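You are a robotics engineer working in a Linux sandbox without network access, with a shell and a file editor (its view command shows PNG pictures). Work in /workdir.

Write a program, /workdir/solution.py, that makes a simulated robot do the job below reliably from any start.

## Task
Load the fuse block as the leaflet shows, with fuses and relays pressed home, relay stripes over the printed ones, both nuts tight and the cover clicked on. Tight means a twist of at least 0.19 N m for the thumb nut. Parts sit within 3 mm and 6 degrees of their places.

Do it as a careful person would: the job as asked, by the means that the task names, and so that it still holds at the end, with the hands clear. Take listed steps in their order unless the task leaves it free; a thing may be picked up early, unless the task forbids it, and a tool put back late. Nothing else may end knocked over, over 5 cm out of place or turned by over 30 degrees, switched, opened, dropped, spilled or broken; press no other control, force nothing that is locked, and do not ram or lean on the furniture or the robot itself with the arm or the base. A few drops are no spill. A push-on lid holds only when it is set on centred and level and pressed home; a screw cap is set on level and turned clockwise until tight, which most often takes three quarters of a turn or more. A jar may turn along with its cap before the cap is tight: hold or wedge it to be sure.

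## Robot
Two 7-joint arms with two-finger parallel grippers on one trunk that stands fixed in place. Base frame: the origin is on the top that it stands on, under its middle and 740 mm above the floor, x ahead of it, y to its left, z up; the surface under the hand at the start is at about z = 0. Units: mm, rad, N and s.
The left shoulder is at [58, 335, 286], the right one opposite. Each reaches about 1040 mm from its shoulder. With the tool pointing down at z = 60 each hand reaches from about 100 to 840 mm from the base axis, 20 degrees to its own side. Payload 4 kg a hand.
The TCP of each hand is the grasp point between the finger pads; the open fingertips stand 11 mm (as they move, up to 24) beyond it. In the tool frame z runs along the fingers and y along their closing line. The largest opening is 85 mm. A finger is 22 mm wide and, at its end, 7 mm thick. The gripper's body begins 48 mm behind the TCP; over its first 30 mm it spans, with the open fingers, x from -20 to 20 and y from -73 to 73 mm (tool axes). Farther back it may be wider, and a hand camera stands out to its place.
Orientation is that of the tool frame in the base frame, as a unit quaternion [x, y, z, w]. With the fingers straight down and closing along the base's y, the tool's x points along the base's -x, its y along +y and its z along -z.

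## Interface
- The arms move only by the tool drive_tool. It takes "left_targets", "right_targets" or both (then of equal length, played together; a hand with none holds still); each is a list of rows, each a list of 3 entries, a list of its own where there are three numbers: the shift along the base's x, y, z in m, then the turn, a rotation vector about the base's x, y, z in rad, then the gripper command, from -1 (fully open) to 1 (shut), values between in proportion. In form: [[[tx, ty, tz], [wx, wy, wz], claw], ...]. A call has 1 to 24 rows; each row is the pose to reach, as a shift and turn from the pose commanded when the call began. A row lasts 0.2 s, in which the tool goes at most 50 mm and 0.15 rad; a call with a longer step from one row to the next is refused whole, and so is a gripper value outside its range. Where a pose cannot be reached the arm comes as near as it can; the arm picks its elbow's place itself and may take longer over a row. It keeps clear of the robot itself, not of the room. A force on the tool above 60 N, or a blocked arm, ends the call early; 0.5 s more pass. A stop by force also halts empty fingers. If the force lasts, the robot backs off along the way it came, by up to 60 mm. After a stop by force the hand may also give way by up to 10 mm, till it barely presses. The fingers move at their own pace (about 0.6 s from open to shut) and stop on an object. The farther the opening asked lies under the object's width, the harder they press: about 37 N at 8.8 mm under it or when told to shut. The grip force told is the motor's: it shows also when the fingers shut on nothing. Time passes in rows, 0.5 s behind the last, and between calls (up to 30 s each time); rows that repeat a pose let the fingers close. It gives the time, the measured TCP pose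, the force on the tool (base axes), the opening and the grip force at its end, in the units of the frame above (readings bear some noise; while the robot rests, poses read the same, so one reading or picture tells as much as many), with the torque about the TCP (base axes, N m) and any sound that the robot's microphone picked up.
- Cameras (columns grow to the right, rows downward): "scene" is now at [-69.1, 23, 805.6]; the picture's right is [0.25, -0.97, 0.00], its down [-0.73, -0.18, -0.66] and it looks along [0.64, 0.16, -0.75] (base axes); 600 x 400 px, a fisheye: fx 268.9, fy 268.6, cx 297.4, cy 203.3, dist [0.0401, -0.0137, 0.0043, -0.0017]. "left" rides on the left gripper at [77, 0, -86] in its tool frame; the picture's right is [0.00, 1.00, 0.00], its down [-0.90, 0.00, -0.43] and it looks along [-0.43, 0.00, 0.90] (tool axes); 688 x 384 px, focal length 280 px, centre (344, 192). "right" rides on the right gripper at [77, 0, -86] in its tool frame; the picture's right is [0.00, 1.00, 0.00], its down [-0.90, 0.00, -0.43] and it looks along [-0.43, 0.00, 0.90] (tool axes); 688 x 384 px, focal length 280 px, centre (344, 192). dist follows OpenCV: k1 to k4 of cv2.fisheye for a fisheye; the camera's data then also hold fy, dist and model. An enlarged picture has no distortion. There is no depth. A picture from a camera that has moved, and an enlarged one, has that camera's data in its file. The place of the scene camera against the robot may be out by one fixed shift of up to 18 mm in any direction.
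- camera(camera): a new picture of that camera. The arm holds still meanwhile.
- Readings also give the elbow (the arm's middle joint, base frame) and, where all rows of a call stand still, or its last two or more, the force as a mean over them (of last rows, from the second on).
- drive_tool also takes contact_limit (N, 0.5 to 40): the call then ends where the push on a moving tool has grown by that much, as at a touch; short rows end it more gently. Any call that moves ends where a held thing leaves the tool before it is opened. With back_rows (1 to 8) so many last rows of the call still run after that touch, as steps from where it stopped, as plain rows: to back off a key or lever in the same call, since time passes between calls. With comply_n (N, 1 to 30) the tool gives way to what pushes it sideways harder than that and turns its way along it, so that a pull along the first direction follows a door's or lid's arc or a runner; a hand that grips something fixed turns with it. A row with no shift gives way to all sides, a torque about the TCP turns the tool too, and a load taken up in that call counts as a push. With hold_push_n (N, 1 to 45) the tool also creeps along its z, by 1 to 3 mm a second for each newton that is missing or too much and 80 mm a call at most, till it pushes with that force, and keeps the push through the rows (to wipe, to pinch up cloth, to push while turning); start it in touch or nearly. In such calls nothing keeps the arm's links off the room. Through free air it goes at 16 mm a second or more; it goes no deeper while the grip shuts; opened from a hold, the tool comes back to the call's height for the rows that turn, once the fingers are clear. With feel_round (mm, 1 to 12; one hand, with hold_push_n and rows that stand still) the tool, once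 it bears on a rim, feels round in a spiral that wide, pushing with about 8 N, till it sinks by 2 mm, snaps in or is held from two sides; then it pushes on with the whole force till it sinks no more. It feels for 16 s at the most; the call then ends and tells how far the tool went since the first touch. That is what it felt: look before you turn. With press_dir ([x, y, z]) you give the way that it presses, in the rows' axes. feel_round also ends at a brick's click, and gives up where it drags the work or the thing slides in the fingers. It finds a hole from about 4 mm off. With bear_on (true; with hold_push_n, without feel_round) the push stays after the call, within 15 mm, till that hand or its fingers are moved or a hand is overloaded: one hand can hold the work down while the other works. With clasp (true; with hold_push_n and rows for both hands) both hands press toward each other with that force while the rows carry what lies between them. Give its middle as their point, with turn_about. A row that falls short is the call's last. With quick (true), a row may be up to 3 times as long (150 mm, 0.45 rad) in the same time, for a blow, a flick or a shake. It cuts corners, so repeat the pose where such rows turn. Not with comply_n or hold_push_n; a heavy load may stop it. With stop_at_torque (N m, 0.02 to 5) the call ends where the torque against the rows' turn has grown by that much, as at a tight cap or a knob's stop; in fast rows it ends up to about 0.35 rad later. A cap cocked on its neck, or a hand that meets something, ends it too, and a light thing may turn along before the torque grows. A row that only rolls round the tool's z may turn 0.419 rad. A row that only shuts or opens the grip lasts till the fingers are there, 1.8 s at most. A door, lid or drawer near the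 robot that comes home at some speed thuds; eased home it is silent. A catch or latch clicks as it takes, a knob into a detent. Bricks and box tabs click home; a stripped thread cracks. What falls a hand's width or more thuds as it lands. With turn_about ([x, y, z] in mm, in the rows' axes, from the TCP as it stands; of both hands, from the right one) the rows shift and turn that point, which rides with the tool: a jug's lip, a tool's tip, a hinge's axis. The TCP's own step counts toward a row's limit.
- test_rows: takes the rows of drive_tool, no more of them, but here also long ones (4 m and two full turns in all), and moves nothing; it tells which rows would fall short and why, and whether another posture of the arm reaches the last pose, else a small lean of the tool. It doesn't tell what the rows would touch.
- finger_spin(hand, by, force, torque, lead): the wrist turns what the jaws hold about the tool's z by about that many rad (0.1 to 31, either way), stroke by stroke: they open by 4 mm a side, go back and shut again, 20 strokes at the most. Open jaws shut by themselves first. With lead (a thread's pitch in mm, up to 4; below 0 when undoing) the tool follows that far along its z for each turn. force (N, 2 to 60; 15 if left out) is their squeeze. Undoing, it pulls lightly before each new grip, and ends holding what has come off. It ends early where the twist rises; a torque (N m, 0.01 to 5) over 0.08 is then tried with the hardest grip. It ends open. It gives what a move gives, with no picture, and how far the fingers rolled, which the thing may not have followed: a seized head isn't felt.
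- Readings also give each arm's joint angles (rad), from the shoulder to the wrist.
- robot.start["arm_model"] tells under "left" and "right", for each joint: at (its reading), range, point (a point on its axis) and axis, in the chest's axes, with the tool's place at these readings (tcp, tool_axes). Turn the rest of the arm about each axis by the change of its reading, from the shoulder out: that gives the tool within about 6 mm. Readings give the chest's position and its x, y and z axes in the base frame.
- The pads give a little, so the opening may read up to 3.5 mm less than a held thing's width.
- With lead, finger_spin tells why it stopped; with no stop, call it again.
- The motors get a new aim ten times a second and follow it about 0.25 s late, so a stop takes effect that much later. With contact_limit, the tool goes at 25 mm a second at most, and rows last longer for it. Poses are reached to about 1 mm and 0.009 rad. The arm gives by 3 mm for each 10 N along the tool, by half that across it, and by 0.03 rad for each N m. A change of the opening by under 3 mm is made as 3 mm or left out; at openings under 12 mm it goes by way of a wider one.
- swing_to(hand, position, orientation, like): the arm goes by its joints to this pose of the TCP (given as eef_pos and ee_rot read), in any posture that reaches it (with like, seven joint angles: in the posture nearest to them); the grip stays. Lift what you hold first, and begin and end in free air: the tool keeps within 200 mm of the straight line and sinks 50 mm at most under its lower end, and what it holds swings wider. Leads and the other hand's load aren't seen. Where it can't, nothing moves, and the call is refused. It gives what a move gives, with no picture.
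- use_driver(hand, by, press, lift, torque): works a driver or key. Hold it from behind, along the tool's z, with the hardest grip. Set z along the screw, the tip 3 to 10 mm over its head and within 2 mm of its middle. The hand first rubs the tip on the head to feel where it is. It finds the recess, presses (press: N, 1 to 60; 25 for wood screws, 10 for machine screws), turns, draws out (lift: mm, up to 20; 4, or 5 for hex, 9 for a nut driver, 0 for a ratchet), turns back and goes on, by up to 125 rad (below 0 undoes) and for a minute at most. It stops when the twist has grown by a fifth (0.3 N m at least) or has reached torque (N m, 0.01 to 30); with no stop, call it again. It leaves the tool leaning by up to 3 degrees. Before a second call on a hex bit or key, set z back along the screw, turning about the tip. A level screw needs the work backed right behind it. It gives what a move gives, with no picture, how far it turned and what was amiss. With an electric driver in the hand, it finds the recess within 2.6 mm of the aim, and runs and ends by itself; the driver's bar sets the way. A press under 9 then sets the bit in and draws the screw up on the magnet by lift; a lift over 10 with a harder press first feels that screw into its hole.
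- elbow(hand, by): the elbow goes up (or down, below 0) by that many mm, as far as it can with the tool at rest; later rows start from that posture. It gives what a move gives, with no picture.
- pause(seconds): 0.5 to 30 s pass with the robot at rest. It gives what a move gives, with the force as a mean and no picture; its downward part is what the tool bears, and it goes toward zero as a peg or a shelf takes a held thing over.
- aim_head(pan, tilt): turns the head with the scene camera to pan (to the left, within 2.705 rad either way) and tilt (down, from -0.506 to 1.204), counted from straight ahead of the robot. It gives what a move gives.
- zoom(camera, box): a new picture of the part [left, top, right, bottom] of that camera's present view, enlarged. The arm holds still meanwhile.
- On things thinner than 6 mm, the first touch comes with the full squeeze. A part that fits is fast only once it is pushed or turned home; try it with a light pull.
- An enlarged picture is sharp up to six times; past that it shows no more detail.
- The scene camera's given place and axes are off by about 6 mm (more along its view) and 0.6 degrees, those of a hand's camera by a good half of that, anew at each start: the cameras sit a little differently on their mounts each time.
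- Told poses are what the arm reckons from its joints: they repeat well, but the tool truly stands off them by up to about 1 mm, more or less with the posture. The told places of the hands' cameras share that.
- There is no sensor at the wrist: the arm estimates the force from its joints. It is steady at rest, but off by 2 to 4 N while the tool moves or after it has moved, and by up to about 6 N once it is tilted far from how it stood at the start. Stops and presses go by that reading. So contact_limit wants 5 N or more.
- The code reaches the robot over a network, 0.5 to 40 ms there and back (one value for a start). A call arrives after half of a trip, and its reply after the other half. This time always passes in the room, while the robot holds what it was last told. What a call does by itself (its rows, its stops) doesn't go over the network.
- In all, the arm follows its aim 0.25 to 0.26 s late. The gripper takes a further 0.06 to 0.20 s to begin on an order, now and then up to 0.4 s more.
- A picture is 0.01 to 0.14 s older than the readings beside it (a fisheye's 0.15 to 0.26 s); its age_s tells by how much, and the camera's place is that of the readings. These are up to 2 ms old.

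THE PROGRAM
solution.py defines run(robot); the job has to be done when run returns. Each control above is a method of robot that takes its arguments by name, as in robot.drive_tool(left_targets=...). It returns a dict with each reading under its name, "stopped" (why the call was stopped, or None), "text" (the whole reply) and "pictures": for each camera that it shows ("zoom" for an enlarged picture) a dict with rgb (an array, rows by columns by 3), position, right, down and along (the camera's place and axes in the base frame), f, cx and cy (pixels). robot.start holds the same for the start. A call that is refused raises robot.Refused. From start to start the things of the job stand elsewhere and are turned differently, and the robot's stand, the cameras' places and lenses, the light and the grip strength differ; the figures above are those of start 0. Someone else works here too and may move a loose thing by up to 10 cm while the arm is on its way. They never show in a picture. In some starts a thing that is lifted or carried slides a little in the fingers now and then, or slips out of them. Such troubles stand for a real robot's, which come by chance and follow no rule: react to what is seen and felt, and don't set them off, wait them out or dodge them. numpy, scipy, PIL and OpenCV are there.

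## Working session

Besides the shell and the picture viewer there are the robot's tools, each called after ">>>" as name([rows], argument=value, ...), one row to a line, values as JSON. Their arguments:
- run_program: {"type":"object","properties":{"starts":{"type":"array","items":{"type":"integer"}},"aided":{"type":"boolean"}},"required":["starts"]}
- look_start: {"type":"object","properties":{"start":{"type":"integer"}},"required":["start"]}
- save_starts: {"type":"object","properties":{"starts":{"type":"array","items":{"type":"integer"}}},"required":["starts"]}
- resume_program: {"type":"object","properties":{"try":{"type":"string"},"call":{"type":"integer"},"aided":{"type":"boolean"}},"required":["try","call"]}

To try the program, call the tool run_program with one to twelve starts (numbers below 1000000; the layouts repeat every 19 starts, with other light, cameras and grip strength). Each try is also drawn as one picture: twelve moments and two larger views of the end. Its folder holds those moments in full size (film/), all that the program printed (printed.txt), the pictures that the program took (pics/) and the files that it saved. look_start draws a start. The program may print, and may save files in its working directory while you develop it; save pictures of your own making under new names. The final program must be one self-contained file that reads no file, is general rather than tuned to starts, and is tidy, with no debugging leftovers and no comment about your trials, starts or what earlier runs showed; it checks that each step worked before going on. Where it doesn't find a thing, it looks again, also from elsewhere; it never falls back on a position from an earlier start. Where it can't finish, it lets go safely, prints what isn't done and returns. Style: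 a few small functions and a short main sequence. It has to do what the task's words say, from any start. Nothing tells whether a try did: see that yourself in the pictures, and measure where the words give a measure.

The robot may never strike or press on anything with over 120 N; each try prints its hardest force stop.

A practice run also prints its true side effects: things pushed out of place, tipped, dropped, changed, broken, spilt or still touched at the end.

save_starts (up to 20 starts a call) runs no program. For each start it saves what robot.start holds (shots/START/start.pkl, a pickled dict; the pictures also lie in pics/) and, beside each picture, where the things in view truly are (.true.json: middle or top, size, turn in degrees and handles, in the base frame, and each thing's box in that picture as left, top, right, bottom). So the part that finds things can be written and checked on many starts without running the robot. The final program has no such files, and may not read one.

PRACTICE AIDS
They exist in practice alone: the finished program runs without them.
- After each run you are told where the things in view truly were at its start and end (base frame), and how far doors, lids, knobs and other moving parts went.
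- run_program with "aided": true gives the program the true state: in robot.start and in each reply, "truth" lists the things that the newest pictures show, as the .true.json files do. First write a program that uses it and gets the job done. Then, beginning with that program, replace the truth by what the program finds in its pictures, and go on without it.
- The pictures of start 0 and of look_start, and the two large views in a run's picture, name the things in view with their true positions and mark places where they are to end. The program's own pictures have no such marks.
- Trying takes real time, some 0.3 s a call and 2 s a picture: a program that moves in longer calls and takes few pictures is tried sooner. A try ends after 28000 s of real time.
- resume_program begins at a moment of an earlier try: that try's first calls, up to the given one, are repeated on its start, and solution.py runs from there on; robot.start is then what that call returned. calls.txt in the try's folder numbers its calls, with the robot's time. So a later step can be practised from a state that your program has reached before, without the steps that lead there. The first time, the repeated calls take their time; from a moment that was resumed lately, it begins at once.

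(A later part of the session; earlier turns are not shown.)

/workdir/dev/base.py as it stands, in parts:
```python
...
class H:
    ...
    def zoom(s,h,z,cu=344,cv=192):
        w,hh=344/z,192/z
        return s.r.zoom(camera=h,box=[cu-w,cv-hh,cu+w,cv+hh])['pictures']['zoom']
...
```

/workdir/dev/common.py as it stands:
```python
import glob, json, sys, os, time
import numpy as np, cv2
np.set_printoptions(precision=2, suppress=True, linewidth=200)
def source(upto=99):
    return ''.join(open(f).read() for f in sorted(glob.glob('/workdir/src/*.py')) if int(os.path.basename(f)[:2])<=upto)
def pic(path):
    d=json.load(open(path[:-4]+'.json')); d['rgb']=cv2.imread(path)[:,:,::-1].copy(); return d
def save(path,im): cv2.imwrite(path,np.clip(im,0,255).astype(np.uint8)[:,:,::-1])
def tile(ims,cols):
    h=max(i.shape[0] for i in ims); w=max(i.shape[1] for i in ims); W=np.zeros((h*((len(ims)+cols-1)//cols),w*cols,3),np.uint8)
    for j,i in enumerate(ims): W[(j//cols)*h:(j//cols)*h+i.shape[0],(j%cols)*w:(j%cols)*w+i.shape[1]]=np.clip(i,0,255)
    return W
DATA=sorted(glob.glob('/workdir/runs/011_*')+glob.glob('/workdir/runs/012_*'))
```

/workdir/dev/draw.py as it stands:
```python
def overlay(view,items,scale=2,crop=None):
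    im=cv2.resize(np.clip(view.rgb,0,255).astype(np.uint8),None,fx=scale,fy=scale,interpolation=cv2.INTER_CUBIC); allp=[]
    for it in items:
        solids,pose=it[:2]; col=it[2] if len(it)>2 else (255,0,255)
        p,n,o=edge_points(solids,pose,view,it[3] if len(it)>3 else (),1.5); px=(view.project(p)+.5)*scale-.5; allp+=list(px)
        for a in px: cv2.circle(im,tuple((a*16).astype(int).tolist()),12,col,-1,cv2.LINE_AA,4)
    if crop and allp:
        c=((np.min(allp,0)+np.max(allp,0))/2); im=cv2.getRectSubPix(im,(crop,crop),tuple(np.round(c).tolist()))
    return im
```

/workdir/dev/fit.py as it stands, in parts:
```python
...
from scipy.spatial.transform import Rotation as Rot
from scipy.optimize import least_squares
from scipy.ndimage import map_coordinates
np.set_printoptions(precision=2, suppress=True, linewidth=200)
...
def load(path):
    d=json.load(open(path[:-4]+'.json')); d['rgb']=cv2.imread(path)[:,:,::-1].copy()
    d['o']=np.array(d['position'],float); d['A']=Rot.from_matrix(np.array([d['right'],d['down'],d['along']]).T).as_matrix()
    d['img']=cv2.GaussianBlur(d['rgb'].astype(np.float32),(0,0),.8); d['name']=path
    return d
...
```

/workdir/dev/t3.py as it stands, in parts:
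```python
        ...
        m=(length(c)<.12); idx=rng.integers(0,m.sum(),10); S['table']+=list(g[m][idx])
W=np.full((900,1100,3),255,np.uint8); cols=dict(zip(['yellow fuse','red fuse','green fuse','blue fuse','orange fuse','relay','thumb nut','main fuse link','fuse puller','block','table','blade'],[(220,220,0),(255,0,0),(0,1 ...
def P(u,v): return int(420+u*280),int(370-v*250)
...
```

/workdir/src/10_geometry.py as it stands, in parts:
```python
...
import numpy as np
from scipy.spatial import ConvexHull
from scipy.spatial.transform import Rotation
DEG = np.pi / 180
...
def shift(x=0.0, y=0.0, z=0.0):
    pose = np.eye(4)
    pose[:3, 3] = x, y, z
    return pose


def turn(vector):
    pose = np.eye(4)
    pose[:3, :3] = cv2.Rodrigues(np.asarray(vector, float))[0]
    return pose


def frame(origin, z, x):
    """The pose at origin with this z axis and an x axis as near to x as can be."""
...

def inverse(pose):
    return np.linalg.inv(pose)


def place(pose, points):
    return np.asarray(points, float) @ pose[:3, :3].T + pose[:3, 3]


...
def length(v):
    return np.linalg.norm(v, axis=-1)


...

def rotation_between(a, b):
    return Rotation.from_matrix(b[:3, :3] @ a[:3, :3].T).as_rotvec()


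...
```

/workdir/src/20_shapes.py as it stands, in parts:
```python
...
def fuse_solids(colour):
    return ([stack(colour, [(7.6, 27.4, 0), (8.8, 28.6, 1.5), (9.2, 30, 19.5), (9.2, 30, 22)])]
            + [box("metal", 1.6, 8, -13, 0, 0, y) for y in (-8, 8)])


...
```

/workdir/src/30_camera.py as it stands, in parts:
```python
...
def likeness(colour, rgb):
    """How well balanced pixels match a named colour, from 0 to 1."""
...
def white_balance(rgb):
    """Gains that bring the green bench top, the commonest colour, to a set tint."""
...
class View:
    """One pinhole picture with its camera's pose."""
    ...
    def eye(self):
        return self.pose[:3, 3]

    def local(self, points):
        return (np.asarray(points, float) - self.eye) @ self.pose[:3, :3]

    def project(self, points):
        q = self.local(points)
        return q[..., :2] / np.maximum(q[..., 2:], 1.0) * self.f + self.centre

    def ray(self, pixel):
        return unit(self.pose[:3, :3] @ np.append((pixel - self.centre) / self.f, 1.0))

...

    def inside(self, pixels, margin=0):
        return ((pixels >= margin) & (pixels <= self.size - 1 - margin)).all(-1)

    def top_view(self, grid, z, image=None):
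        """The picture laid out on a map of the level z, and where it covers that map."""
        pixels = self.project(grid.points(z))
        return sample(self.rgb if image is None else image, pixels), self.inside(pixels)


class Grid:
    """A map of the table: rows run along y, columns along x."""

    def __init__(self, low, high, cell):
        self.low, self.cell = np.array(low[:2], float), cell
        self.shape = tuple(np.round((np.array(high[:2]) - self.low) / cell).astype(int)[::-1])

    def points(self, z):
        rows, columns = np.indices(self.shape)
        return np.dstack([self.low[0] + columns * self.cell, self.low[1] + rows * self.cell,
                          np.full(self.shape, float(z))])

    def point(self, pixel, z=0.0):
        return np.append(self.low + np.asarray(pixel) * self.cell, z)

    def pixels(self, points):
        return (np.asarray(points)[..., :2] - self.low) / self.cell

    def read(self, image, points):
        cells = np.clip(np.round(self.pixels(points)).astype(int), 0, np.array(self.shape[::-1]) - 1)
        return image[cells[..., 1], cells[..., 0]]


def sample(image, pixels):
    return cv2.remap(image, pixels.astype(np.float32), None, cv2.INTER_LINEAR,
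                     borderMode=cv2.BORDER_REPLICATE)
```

View /workdir/pics/m.png

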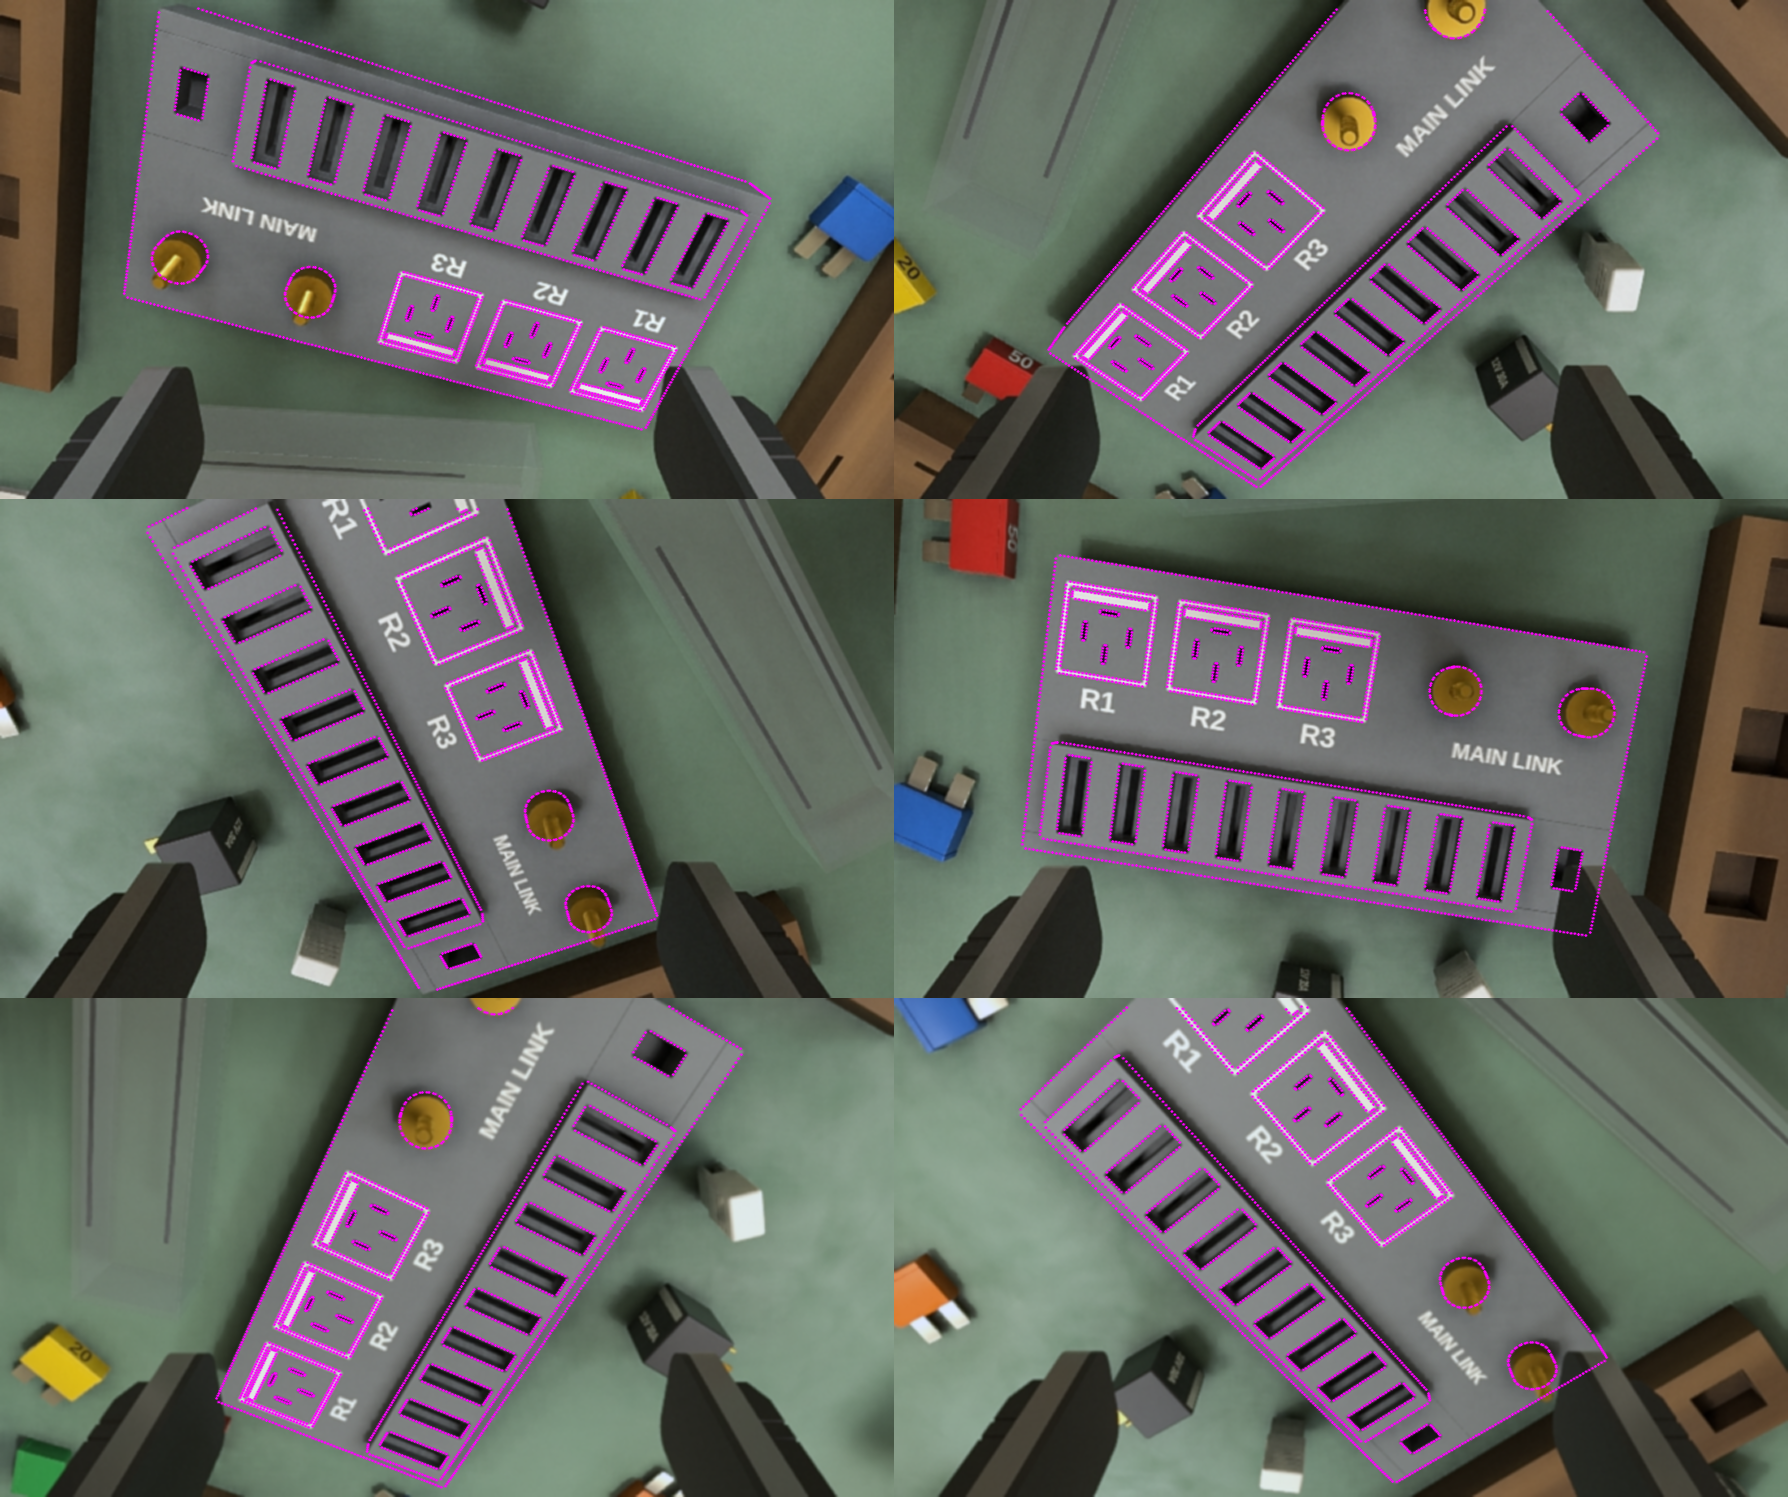

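```bash
cd /workdir; python3 - <<'E'
s=open('src/10_geometry.py').read()
s=s.replace("from scipy.spatial import ConvexHull","from scipy.optimize import least_squares\nfrom scipy.spatial import ConvexHull")
s=s.replace('''def inverse(pose):''','''def spin(degrees):
    return turn(Z * degrees * DEG)


def inverse(pose):''')
s=s.replace('''def rotation_between(a, b):''','''def bearing(vector):
    return np.arctan2(vector[1], vector[0])


def rotation_between(a, b):''')
open('src/10_geometry.py','w').write(s)
E
cat > src/42_search.py <<'E'
def calibrate(sightings):
    """The camera's error on its mount, from views of the block and its pose as fitted in each."""
    corners = place(shift(z=20), BLOCK[0].corners * (0.7, 0.7, 0))
    seen = [(view.told, view.local(place(pose, corners))) for view, pose in sightings]
    first = sightings[0][1]

    def unpack(values):
        return shift(*values[:3]) @ turn(values[3:6] / 200), shift(*values[6:8]) @ turn(Z * values[8])

    def misses(values):
        error, block = unpack(values)
        apart = [place(told @ error, points) - place(block, corners) for told, points in seen]
        return np.append(apart, values[:6] / 10)

    start = np.append(np.zeros(6), [*first[:2, 3], bearing(first[:, 0])])
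    return unpack(least_squares(misses, start, loss="soft_l1").x)


# ---------------------------------------------------------------- searching top views

class TopView:
    """Pictures from one eye, laid out on a map of a level."""

    def __init__(self, views, grid, z):
        self.grid, self.z, self.eye = grid, z, views[0].eye
        self.rgb, self.seen = np.zeros(grid.shape + (3,), np.float32), np.zeros(grid.shape, bool)
        for view in views:
            pixels = view.project(grid.points(z))
            new = view.inside(pixels) & ~self.seen
            self.rgb[new], self.seen = sample(view.rgb, pixels)[new], self.seen | new
        self.layers = {}

    def layer(self, colour):
        """How much each cell looks like the colour, from -0.5 to 0.5."""
        if colour not in self.layers:
            match = likeness(colour, self.rgb)
            if colour in ("light", "dark"):
                match = np.clip(match - cv2.medianBlur(cv2.blur(match, (3, 3)), 5), -0.5, 0.5) + 0.5
            self.layers[colour] = ((match - 0.5) * self.seen).astype(np.float32)
        return self.layers[colour]

    def shadow(self, solid, pose):
        """The polygon of cells that a solid covers."""
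        rays = place(pose, solid.corners) - self.eye
        cells = self.grid.pixels(self.eye + rays * (self.z - self.eye[2]) / rays[:, 2:])
        return cv2.convexHull(cells.astype(np.float32))[:, 0]

    def stencils(self, solids, pose):
        """Masks of the cells that each colour would cover, and the cell of their corner."""
        solids = sorted(solids, key=lambda s: (s.flat, -length(place(pose, s.corners.mean(0)) - self.eye)))
        shadows = [self.shadow(solid, pose) for solid in solids]
        low, high = np.floor(np.vstack(shadows).min(0)) - 4, np.ceil(np.vstack(shadows).max(0)) + 5
        labels = np.zeros((high - low).astype(int)[::-1], np.uint8)
        colours = ["table"] + sorted({solid.colour for solid in solids})
        for solid, shadow in zip(solids, shadows):
            paint(labels, shadow - low, colours.index(solid.colour))
        masks = {colour: (labels == i).astype(np.float32) for i, colour in enumerate(colours)}
        masks["table"] *= 0.3 * cv2.dilate(1 - masks["table"], np.ones((7, 7)))
        return masks, low

    def search(self, solids, poses, reach):
        """Slides each pose to where the colours match best. Gives (score, pose), best first."""
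        found, cells = [], int(reach / self.grid.cell)
        for pose in poses:
            masks, low = self.stencils(solids, pose)
            size = np.array(masks["table"].shape[::-1]) + 2 * cells
            scores = sum(cv2.matchTemplate(window(self.layer(colour), low - cells, size), mask, cv2.TM_CCORR)
                         for colour, mask in masks.items())
            _, best, _, where = cv2.minMaxLoc(scores)
            found.append((best * self.grid.cell ** 2,
                          shift(*(np.array(where) - cells) * self.grid.cell) @ pose))
        return sorted(found, key=lambda each: -each[0])


def paint(image, polygon, value):
    cv2.fillConvexPoly(image, np.round(polygon * 16).astype(np.int32), value, shift=4)


def window(image, corner, size):
    move = np.array([[1, 0, -corner[0]], [0, 1, -corner[1]]], float)
    return cv2.warpAffine(image, move, tuple(size.tolist()), flags=cv2.INTER_NEAREST)


def square(point, half, cell=1.0):
    return Grid(point - half, point + half, cell)


def resting(solids, up, point, degrees):
    """The pose with this axis up, lying on the point's level, the body's middle over the point."""
    pose = spin(degrees) @ inverse(frame(np.zeros(3), up, np.roll(up, 1)))
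    lowest = min(place(pose, solid.corners)[:, 2].min() for solid in solids)
    return shift(*point - place(pose, solids[0].corners.mean(0)) * (1, 1, 0) - lowest * Z) @ pose


E
python3 - <<'E'
s=open('/workdir/src/30_camera.py').read()
a=s.index("    def ray(self"); b=s.index("    def inside(")
s=s[:a]+s[b:]
a=s.index("\n    def top_view("); b=s.index("\n\nclass Grid")
s=s[:a]+s[b:]
open('/workdir/src/30_camera.py','w').write(s)
E
cat > dev/cal.py <<'E'
import pickle
def loadrun(r):
    log=json.load(open(r+'/log.json')); fs=sorted(glob.glob(r+'/pics/*zoom.png')); truth=json.load(open(r+'/truth.json'))
    wb={c:white_balance(pic(r+f'/pics/000_{c}.png')['rgb']) for c in ('left','right','scene')}
    if not os.path.exists(r+'/cal.pkl'):
        B=shift(*truth[0]['centre'][:2],0)@turn(Z*truth[0]['yaw']*DEG); cal={}
        for h in ('left','right'):
            ss=[]
            for f,e in zip(fs[2:],log):
                if e[1]!='block' or e[0]!=h: continue
                v=View(pic(f),wb[h]); P,q=fit(BLOCK,B,[v],(3,3,3,.5,.5,1),step=4); P,q=fit(BLOCK,P,[v],(1,1,1,.3,.3,.3),step=4); ss.append((v,P))
            cal[h]=calibrate(ss); C,Bh=cal[h]
            print(r[-7:],h,C[:3,3],np.degrees(rotation_between(np.eye(4),C)),(Bh-B)[:2,3],'res',np.array([(v.told@C@inverse(v.pose)@P-Bh)[:3,3] for v,P in ss]).std(0))
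        pickle.dump(cal,open(r+'/cal.pkl','wb'))
    cal=pickle.load(open(r+'/cal.pkl','rb'))
    return truth,[View(pic(f),wb['scene']) for f in fs[:2]],[(e,View(pic(f),wb[e[0]],cal[e[0]][0])) for f,e in zip(fs[2:],log)],cal
E
cat > dev/t6.py <<'E'
from common import *
exec(source()); exec(open('draw.py').read()); exec(open('cal.py').read())
out=[]
K={'relay':(RELAY,[X,Y,-X,-Y,Z,-Z],360),'main fuse link':(LINK,[Z,Y,-Z],180),'thumb nut':(NUT,[Z,X],180),'fuse puller':(PULLER,[Z,X,Y],360)}
for c in 'red yellow green blue orange'.split(): K[c+' fuse']=(fuse_solids(c),[X,Y,-Z],360)
for r in DATA[:]:
    truth,sc,hv,cal=loadrun(r)
    for e,v in hv:
        if e[1] not in K: continue
        solids,ups,sym=K[e[1]]; c=np.array(e[2])*[1,1,0]+[8,-6,0]; t0=time.time()
        tv=TopView([v],square(c,70),8)
        res=tv.search(solids,[resting(solids,u,c,d) for u in ups for d in range(0,sym,12)],22); t1=time.time()
        fs=[]
        for s,P in res[:6]:
            Q,q=fit(solids,P,[v],(1.5,1.5,.3,.5,.5,6)); fs.append((tv.search(solids,[Q],0)[0][0],q,Q))
        s,q,Q=max(fs,key=lambda f:f[0]*f[1])
        pts=np.vstack([x.corners for x in solids]); cen=place(Q,(pts.min(0)+pts.max(0))/2)
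        t=[t for t in truth if t['centre']==e[2]][0]
        dy=(np.degrees(bearing(-Q[:,2] if t['tilt']>45 else Q[:,0]))-t['yaw']+180)%360-180
        print(len(out),r[-7:],'%-14s'%e[1],'s %.0f q %.2f'%(s,q),(cen-e[2]).round(1),'dyaw %.1f'%dy,'up',Q[2,:3].round(),'t %.2f %.2f'%(t1-t0,time.time()-t1)) if q<.8 or length(cen-e[2])>1.5 or (abs((dy+90)%180-90 if t['tilt']<45 else dy)>2.5 and 'nut' not in e[1]) else None
        im=overlay(v,[(solids,Q)],1,170); cv2.putText(im,'%d %.2f %.0f'%(len(out),q,s),(2,12),0,.45,(255,255,255)); out.append(im)
save('/workdir/pics/m.png',tile(out,11))
E
cd dev; python3 t6.py
```

```text
start19 left [ 0.78 -1.36  1.28] [ 0.15  0.25 -0.38] [0.88 0.36] res [0.08 0.12 0.1 ]
start19 right [-2.13 -0.9   6.01] [-0.08  0.26 -0.85] [-1.38  0.72] res [0.11 0.11 0.11]
1 start19 blue fuse      s 480 q 0.97 [ 1.3  0.9 -0.4] dyaw -0.5 up [ 1.  0. -0.] t 0.09 0.07
2 start19 yellow fuse    s 444 q 0.97 [ 1.4  0.6 -0.4] dyaw -0.1 up [ 1. -0.  0.] t 0.09 0.07
3 start19 orange fuse    s 332 q 0.97 [ 1.6  0.  -0.4] dyaw -0.2 up [ 1. -0. -0.] t 0.09 0.06
5 start19 relay          s 462 q 0.79 [ 0.6 -0.7 -0. ] dyaw -0.8 up [ 1. -0.  0.] t 0.47 0.08
7 start19 fuse puller    s 168 q 0.73 [-0.6  1.1 -0. ] dyaw -178.8 up [0. 0. 1.] t 0.06 0.04
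10 start19 relay          s 524 q 0.64 [-1.3  1.  -0. ] dyaw -0.4 up [1. 0. 0.] t 0.46 0.09
11 start19 thumb nut      s 311 q 0.99 [-1.2  1.2  0.1] dyaw -100.5 up [-0.  0.  1.] t 0.02 0.04
start12 left [-5.66 -1.44  3.38] [ 0.13 -0.12  0.04] [-0.18  0.84] res [0.21 0.18 0.05]
start12 right [ 1.04  2.61 -2.09] [ 0.06 -0.32  0.81] [-0.38 -0.59] res [0.21 0.12 0.13]
12 start12 fuse puller    s -30 q 0.27 [-1.8  0.3 -0. ] dyaw -11.9 up [-0.  0.  1.] t 0.06 0.04
14 start12 green fuse     s 14 q 0.70 [-11.    0.7 -11. ] dyaw -176.8 up [-0.  1.  0.] t 0.08 0.06
16 start12 orange fuse    s 445 q 0.88 [-0.8  1.4 -0.4] dyaw 0.7 up [ 1. -0.  0.] t 0.08 0.07
start14 left [ 2.01 -0.98 -0.74] [-0.01  0.38  0.14] [ 0.85 -0.56] res [0.06 0.08 0.22]
start14 right [ 2.05  0.61 -6.37] [-0.07 -0.29  0.44] [-0.89  1.51] res [0.13 0.17 0.28]
24 start14 orange fuse    s 427 q 0.89 [ 0.6 -1.6 -0.4] dyaw 0.4 up [ 1. -0. -0.] t 0.08 0.06
26 start14 relay          s 384 q 0.72 [ 0.8 -1.3 -0. ] dyaw -2.4 up [1. 0. 0.] t 0.41 0.07
27 start14 main fuse link s 523 q 0.88 [ 0.4  1.5 -0.5] dyaw 0.6 up [0. 0. 1.] t 0.08 0.06
28 start14 fuse puller    s 162 q 0.84 [-0.6  1.6 -0. ] dyaw 179.8 up [-0. -0.  1.] t 0.06 0.04
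29 start14 relay          s 427 q 0.73 [ 0.7  0.7 -0. ] dyaw 0.1 up [ 1. -0.  0.] t 0.38 0.07
30 start14 relay          s 501 q 0.68 [ 1.2  2.  -2. ] dyaw 179.5 up [1. 0. 0.] t 0.39 0.08
start15 left [3.38 0.83 2.87] [ 0.21 -0.21 -0.14] [0.75 0.53] res [0.22 0.12 0.11]
start15 right [ 1.01 -3.04  1.46] [ 0.07 -0.08  0.34] [-0.36  0.56] res [0.18 0.13 0.17]
37 start15 main fuse link s 507 q 0.75 [-0.1 -0.2 -0.5] dyaw 179.4 up [0. 0. 1.] t 0.08 0.06
38 start15 fuse puller    s 164 q 0.75 [-1.1  0.2 -0. ] dyaw -1.4 up [ 0. -0.  1.] t 0.06 0.04
40 start15 relay          s 496 q 0.76 [ 1.   0.1 -0. ] dyaw -0.0 up [ 1. -0.  0.] t 0.44 0.08
41 start15 relay          s 478 q 0.73 [-0.3 -0.1  0. ] dyaw 0.1 up [ 1. -0.  0.] t 0.41 0.09
start17 left [ 3.39 -3.57  4.15] [ 0.02 -0.17  0.4 ] [ 0.86 -1.11] res [0.51 0.2  0.02]
start17 right [0.43 2.79 2.77] [-0.06 -0.32  0.6 ] [-0.89  0.68] res [0.04 0.16 0.16]
45 start17 green fuse     s 456 q 0.85 [ 1.2 -0.9 -0.4] dyaw -0.4 up [ 1. -0. -0.] t 0.08 0.07
46 start17 blue fuse      s 451 q 0.96 [ 1.4 -1.1 -0.4] dyaw -0.8 up [ 1.  0. -0.] t 0.09 0.07
47 start17 orange fuse    s 429 q 0.90 [ 1.3 -1.2 -0.4] dyaw -0.7 up [ 1. -0. -0.] t 0.08 0.06
48 start17 relay          s 327 q 0.68 [-0.1 -1.3 -0. ] dyaw -3.8 up [ 1.  0. -0.] t 0.40 0.08
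50 start17 fuse puller    s 177 q 0.64 [-0.7  1.1 -0. ] dyaw 5.1 up [-0.  0.  1.] t 0.06 0.04
51 start17 relay          s 394 q 0.79 [-0.3  0.3 -0. ] dyaw -0.8 up [ 1.  0. -0.] t 0.42 0.09
_start2 left [ 2.52 -1.19  4.53] [-0.   -0.23  0.08] [-0.96 -0.4 ] res [0.13 0.09 0.12]
_start2 right [-0.37 -0.23  4.12] [ 0.32 -0.16  0.5 ] [0.56 0.46] res [0.13 0.2  0.24]
54 _start2 red fuse       s 453 q 0.94 [-1.4 -1.4 -0.4] dyaw 0.3 up [ 1. -0.  0.] t 0.08 0.06
57 _start2 fuse puller    s 164 q 0.62 [ 0.7  0.8 -0. ] dyaw 178.8 up [0. 0. 1.] t 0.06 0.04
58 _start2 red fuse       s 465 q 0.97 [ 1.2  1.  -0.4] dyaw -0.8 up [ 1. -0.  0.] t 0.08 0.06
59 _start2 relay          s 505 q 0.73 [ 1.   0.5 -0.1] dyaw -2.0 up [1. 0. 0.] t 0.42 0.09
_start3 left [0.24 1.38 7.37] [ 0.12 -0.21 -0.05] [-1.1 -0.4] res [0.07 0.03 0.12]
_start3 right [-0.34  2.69  4.89] [ 0.28  0.41 -0.7 ] [0.43 0.74] res [0.12 0.26 0.46]
61 _start3 green fuse     s 456 q 0.98 [-1.6 -0.5 -0.4] dyaw 0.2 up [1. 0. 0.] t 0.09 0.06
64 _start3 blue fuse      s 464 q 0.91 [-1.4 -1.2 -0.4] dyaw -0.2 up [ 1.  0. -0.] t 0.08 0.07
67 _start3 relay          s 472 q 0.69 [1.4 0.5 0. ] dyaw 0.5 up [1. 0. 0.] t 0.43 0.08
68 _start3 relay          s 482 q 0.75 [0.6 0.1 0. ] dyaw 0.3 up [1. 0. 0.] t 0.45 0.08
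_start7 left [ 1.56  1.47 -7.25] [-0.03 -0.56  0.79] [-0.4 -0.8] res [0.19 0.17 0.18]
_start7 right [3.13 1.54 5.56] [ 0.16 -0.13  0.67] [ 1.72 -0.52] res [0.11 0.16 0.03]
72 _start7 yellow fuse    s 442 q 0.94 [-1.4 -1.2 -0.4] dyaw 0.0 up [1. 0. 0.] t 0.08 0.07
74 _start7 main fuse link s 517 q 0.90 [ 2.  -0.4 -0.6] dyaw -0.6 up [0. 0. 1.] t 0.09 0.06
75 _start7 fuse puller    s 160 q 0.73 [ 2. -0. -0.] dyaw -1.6 up [0. 0. 1.] t 0.06 0.04
76 _start7 orange fuse    s 435 q 0.97 [ 1.5  0.7 -0.4] dyaw -1.2 up [ 1. -0.  0.] t 0.07 0.05
77 _start7 relay          s 455 q 0.74 [ 1.4 -1.1 -0.1] dyaw -1.0 up [ 1.  0. -0.] t 0.38 0.08
78 _start7 relay          s 478 q 0.65 [ 2.5 -0.2 -0. ] dyaw -2.4 up [1. 0. 0.] t 0.40 0.07
_start9 left [ 6.78  0.4  -0.07] [ 0.31 -0.22  0.54] [1.46 0.54] res [0.22 0.2  0.2 ]
_start9 right [-3.09  0.67  0.29] [ 0.06  0.25 -1.48] [-1.03 -0.9 ] res [0.05 0.31 0.18]
81 _start9 red fuse       s 449 q 0.95 [ 2.2  1.7 -0.4] dyaw -0.0 up [ 1. -0.  0.] t 0.08 0.06
82 _start9 green fuse     s 465 q 0.92 [ 1.7  1.6 -0.4] dyaw -0.7 up [ 1. -0. -0.] t 0.08 0.06
84 _start9 yellow fuse    s 465 q 0.97 [-1.  -1.8 -0.4] dyaw 1.1 up [ 1.  0. -0.] t 0.07 0.06
85 _start9 orange fuse    s 433 q 0.92 [-0.9 -1.9 -0.4] dyaw 1.3 up [ 1.  0. -0.] t 0.07 0.05
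87 _start9 relay          s 506 q 0.72 [-1.5 -1.4 -0. ] dyaw 0.4 up [1. 0. 0.] t 0.38 0.08
88 _start9 relay          s 518 q 0.79 [-1.1 -1.  -0. ] dyaw 1.3 up [1. 0. 0.] t 0.41 0.07
89 _start9 relay          s 472 q 0.65 [-1.4 -1.8 -0. ] dyaw 1.2 up [ 1.  0. -0.] t 0.38 0.08
90 _start9 thumb nut      s 311 q 0.93 [-1.4 -1.5  0. ] dyaw -74.2 up [-0. -0.  1.] t 0.02 0.04
```

View /workdir/pics/m.png

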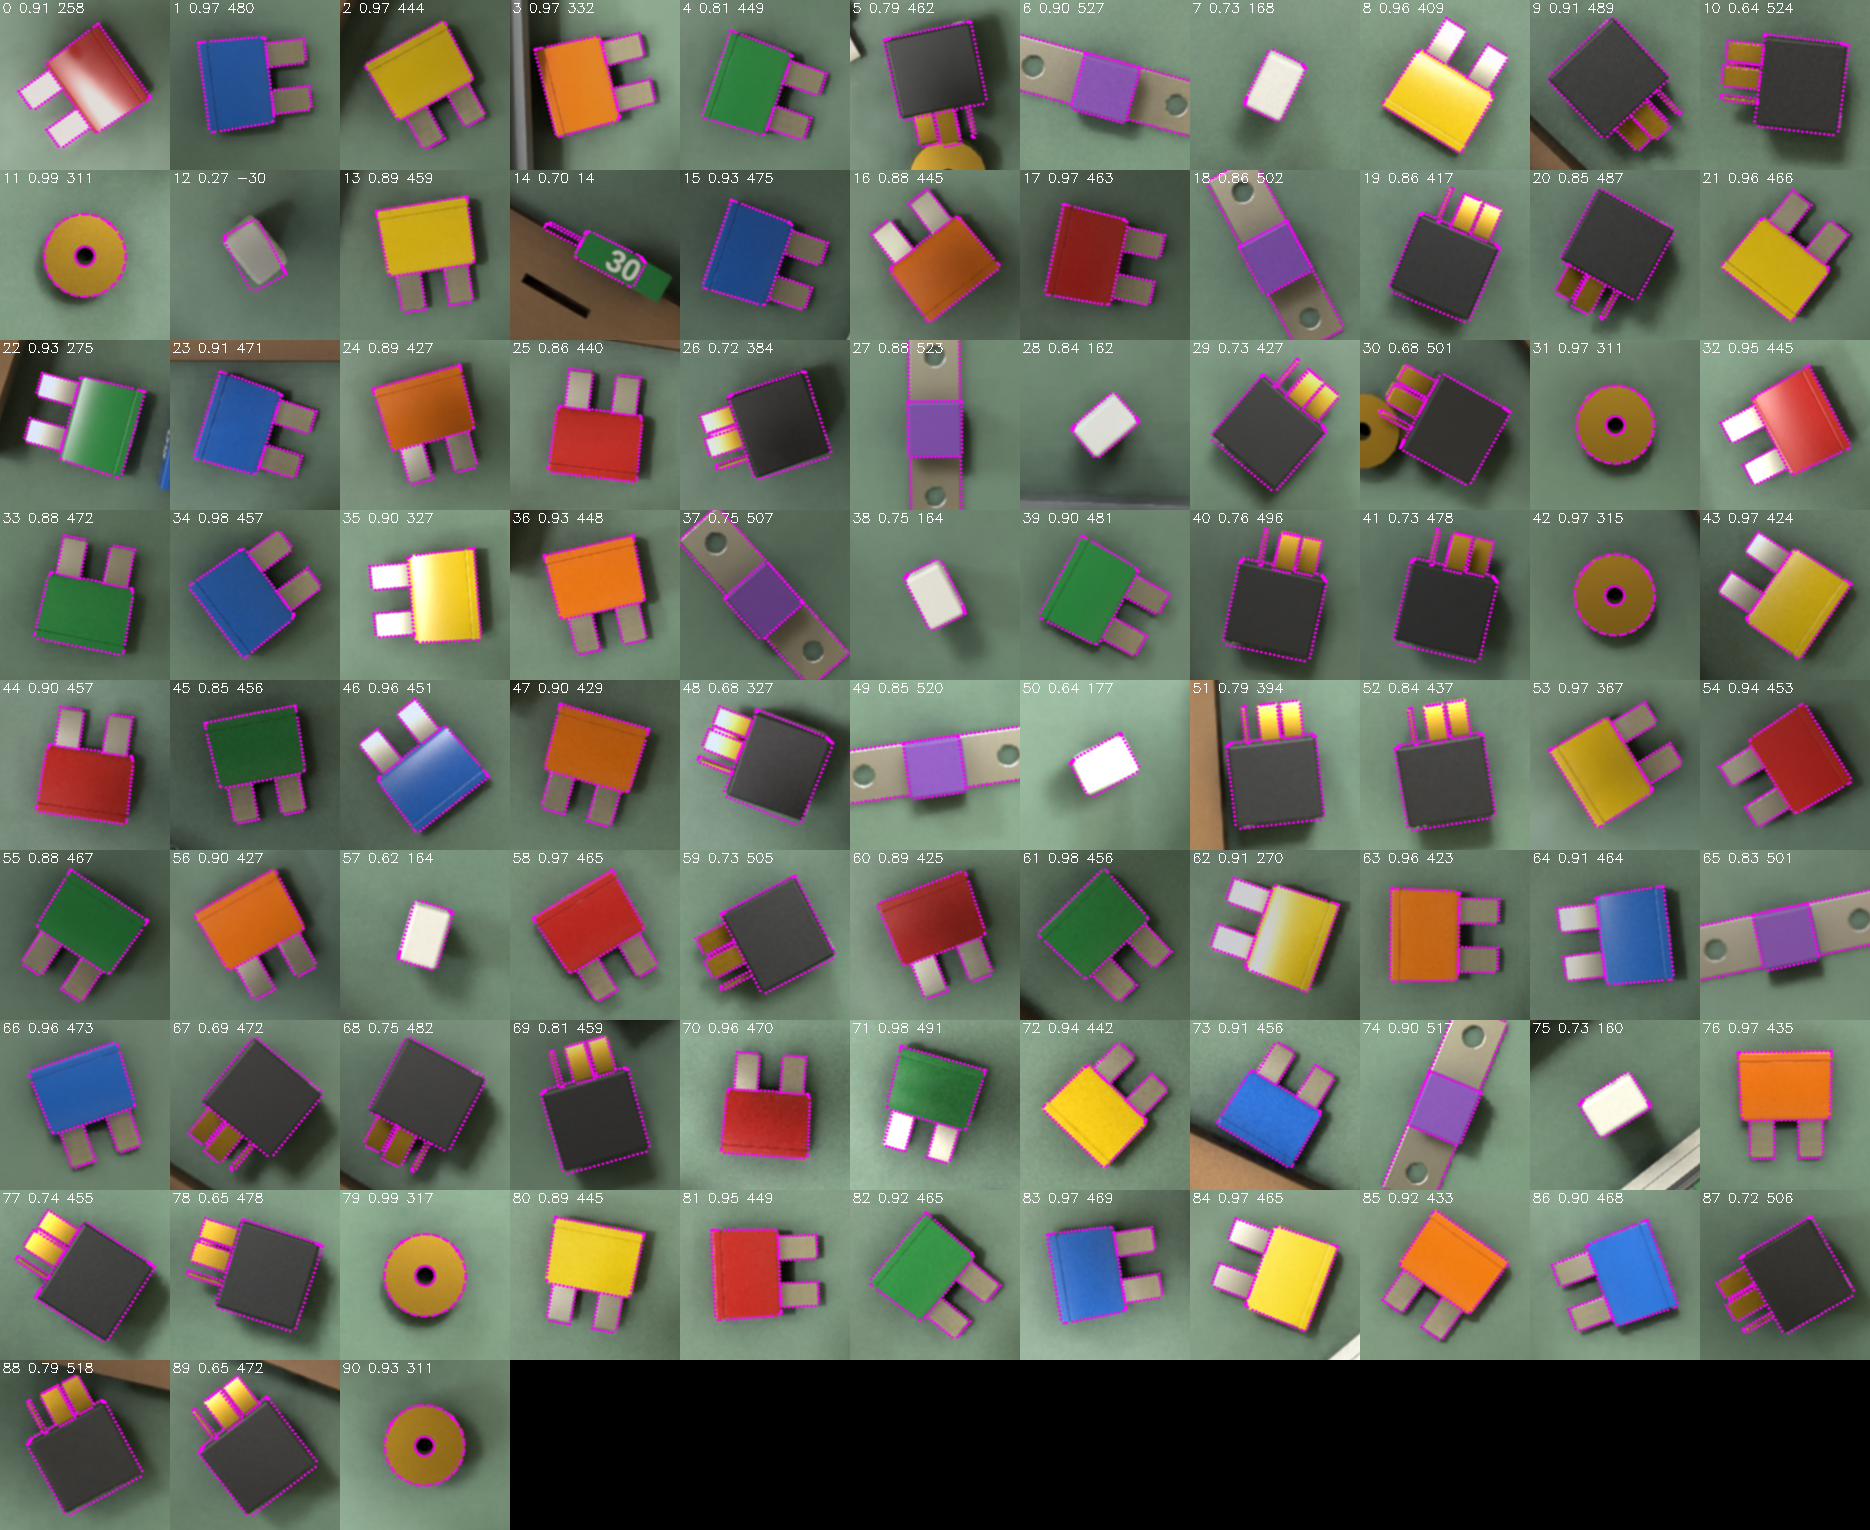

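```bash
cd /workdir; python3 - <<'E'
s=open('src/42_search.py').read()
s=s.replace('''        self.layers = {}
''','''        table, width = likeness("table", self.rgb) + 1e-3, (int(70 / grid.cell) | 1,) * 2
        light = cv2.blur(table * self.rgb[..., 1] + 0.4, width) / cv2.blur(table + 0.4 / 125, width)
        self.rgb *= (125 / light)[..., None]
        self.layers = {}
''')
s=s.replace('''                match = np.clip(match - cv2.medianBlur(cv2.blur(match, (3, 3)), 5), -0.5, 0.5) + 0.5
''','''                match = np.clip(match - cv2.blur(match, (int(9 / self.grid.cell) | 1,) * 2), -0.5, 0.5) + 0.5
''')
open('src/42_search.py','w').write(s)
E
cat > dev/t7.py <<'E'
from common import *
exec(source()); exec(open('draw.py').read()); exec(open('cal.py').read())
acc={0:[],26:[]}; zs=[]
for r in DATA[:8]:
    truth,sc,hv,cal=loadrun(r)
    e,v=[x for x in hv if x[0][1]=='cover'][0]; c=np.array(e[2])*[1,1,0]
    tv=TopView([v],square(c,200),26); ribs=COVER[1:]
    s,P=tv.search(ribs,[shift(*c)@spin(d) for d in np.arange(70,110,1.)],70)[0]
    vs=[v for e,v in hv if e[0]=='left' and v.inside(v.project(place(P,[(60,0,26),(-60,0,26)])),10).any()]
    P,q=fit(ribs,P,vs,(2,2,2,.01,.01,1)); print(r[-7:],s,len(vs),q,P[:3,3],np.degrees(bearing(P[:,0])))
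    for v in vs:
        for z in acc:
            g=Grid((-110,-40),(110,40),.2); pts=place(P,g.points(26)); 
            if z==0: pts[...,2]=0
            px=v.project(pts); im=np.log(sample(v.rgb,px)+10); im-=np.median(im[v.inside(px)],0); im[~v.inside(px)]=np.nan; acc[z].append(im)
ims=[]
for z in acc:
    m=np.nanmedian(acc[z],0); ims.append(128+m*500)
    if z: 
        a=m.mean(2); pr=a[:,300:800].mean(1); d=np.gradient(pr); print('y edges',[(round(-40+i*.2,1),round(d[i]*1000)) for i in range(2,len(d)-2) if abs(d[i])==abs(d[i-2:i+3]).max() and abs(d[i])>.002])
        for rows in (np.where(pr<pr.min()*.7)[0],np.arange(170,230)):
            p2=cv2.GaussianBlur(a[rows].mean(0)[None],(0,0),1.5)[0]; d=np.gradient(p2); print('x edges',[(round(-110+i*.2,1),round(d[i]*1000)) for i in range(4,len(d)-4) if abs(d[i])==abs(d[i-4:i+5]).max() and abs(d[i])>.002])
    else:
        a=m[...,0]+m[...,2]-2*m[...,1]
        for p2,o in ((a[:,300:800].mean(1),-40),(a[150:250].mean(0),-110)):
            d=np.gradient(cv2.GaussianBlur(p2[None],(0,0),1.5)[0]); print('base edges',[(round(o+i*.2,1),round(d[i]*1000)) for i in range(4,len(d)-4) if abs(d[i])==abs(d[i-4:i+5]).max() and abs(d[i])>.002])
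save('/workdir/pics/m.png',tile(ims,1))
E
cd dev; python3 t7.py 2>&1 | grep -v Warn
```

```text
start19 326.3194580078125 5 0.5669515669515669 [471.18  25.56   3.26] 90.21120751893825
start12 335.76678466796875 3 0.5269461077844312 [483.2   13.24   5.09] 100.71698652137847
start14 341.9630432128906 2 0.5327102803738317 [489.04  -5.89   4.35] 101.59790164627763
start15 319.2722473144531 1 0.011320754716981131 [463.07  -1.96   0.  ] 69.8541592499792
start17 330.7811584472656 3 0.5686274509803921 [476.25  91.79   4.07] 99.83580652694626
_start2 317.6527099609375 4 0.004901960784313725 [445.38 -46.21  -0.47] 108.74108975278641
_start3 359.3823547363281 1 0.9773584905660377 [465.66 -12.13 -10.52] 76.01073760347357
_start7 325.04278564453125 5 0.1443661971830986 [410.9  -36.8   -0.56] 89.41329803648172
base edges [(-36.4, -3), (-29.8, -6), (-27.4, 10), (-19.4, -2), (-16.8, -7), (-15.6, 6), (-9.8, 2), (-0.6, -3), (1.4, 6), (2.4, -7), (3.6, 5), (9.0, 4), (11.8, -2), (13.4, 4), (16.2, -14), (18.0, -6), (22.4, 4), (30.8, -4), (34.2, -4), (36.0, 3)]
base edges [(-95.4, 4), (-86.4, 2), (-68.0, 2), (-44.8, 2), (-41.6, 3), (-0.4, -2), (1.0, 3), (4.8, 4), (30.8, -2), (38.4, -2), (48.0, 3), (103.8, -6), (107.8, -6)]
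y edges [(-18.6, 3), (-14.6, -3), (-11.8, 2), (2.6, -2), (8.8, 10), (11.0, 5), (14.2, -41), (15.6, 35), (22.8, 2)]
x edges [(-105.4, -4), (-103.8, 5), (-100.4, 3), (-99.4, -3), (-94.0, 3), (-88.4, -4), (-85.8, 3), (-83.8, -2), (-79.6, 4), (-72.0, 3), (-68.0, -6), (-62.6, -14), (-60.6, -8), (-56.4, -2), (-50.6, 2), (-44.4, -3), (-40.8, 2), (-33.0, 2), (-31.4, -3), (-13.4, 2), (-12.0, -4), (-8.4, 2), (-7.0, 5), (-0.4, 2), (0.8, -3), (2.2, 4), (7.4, -7), (12.4, 5), (14.6, -3), (24.2, -3), (26.4, 2), (30.2, 4), (50.0, 2), (51.8, -3), (53.4, 3), (57.2, 7), (58.6, 13), (65.0, 8), (81.8, -2), (91.8, 4), (96.6, -3), (100.4, -2), (108.0, -4), (109.0, -4)]
x edges [(-88.6, 2), (-78.4, -3), (-76.2, -2), (-73.0, -2), (-71.0, -3), (-68.8, 3), (-38.0, 2)]
```

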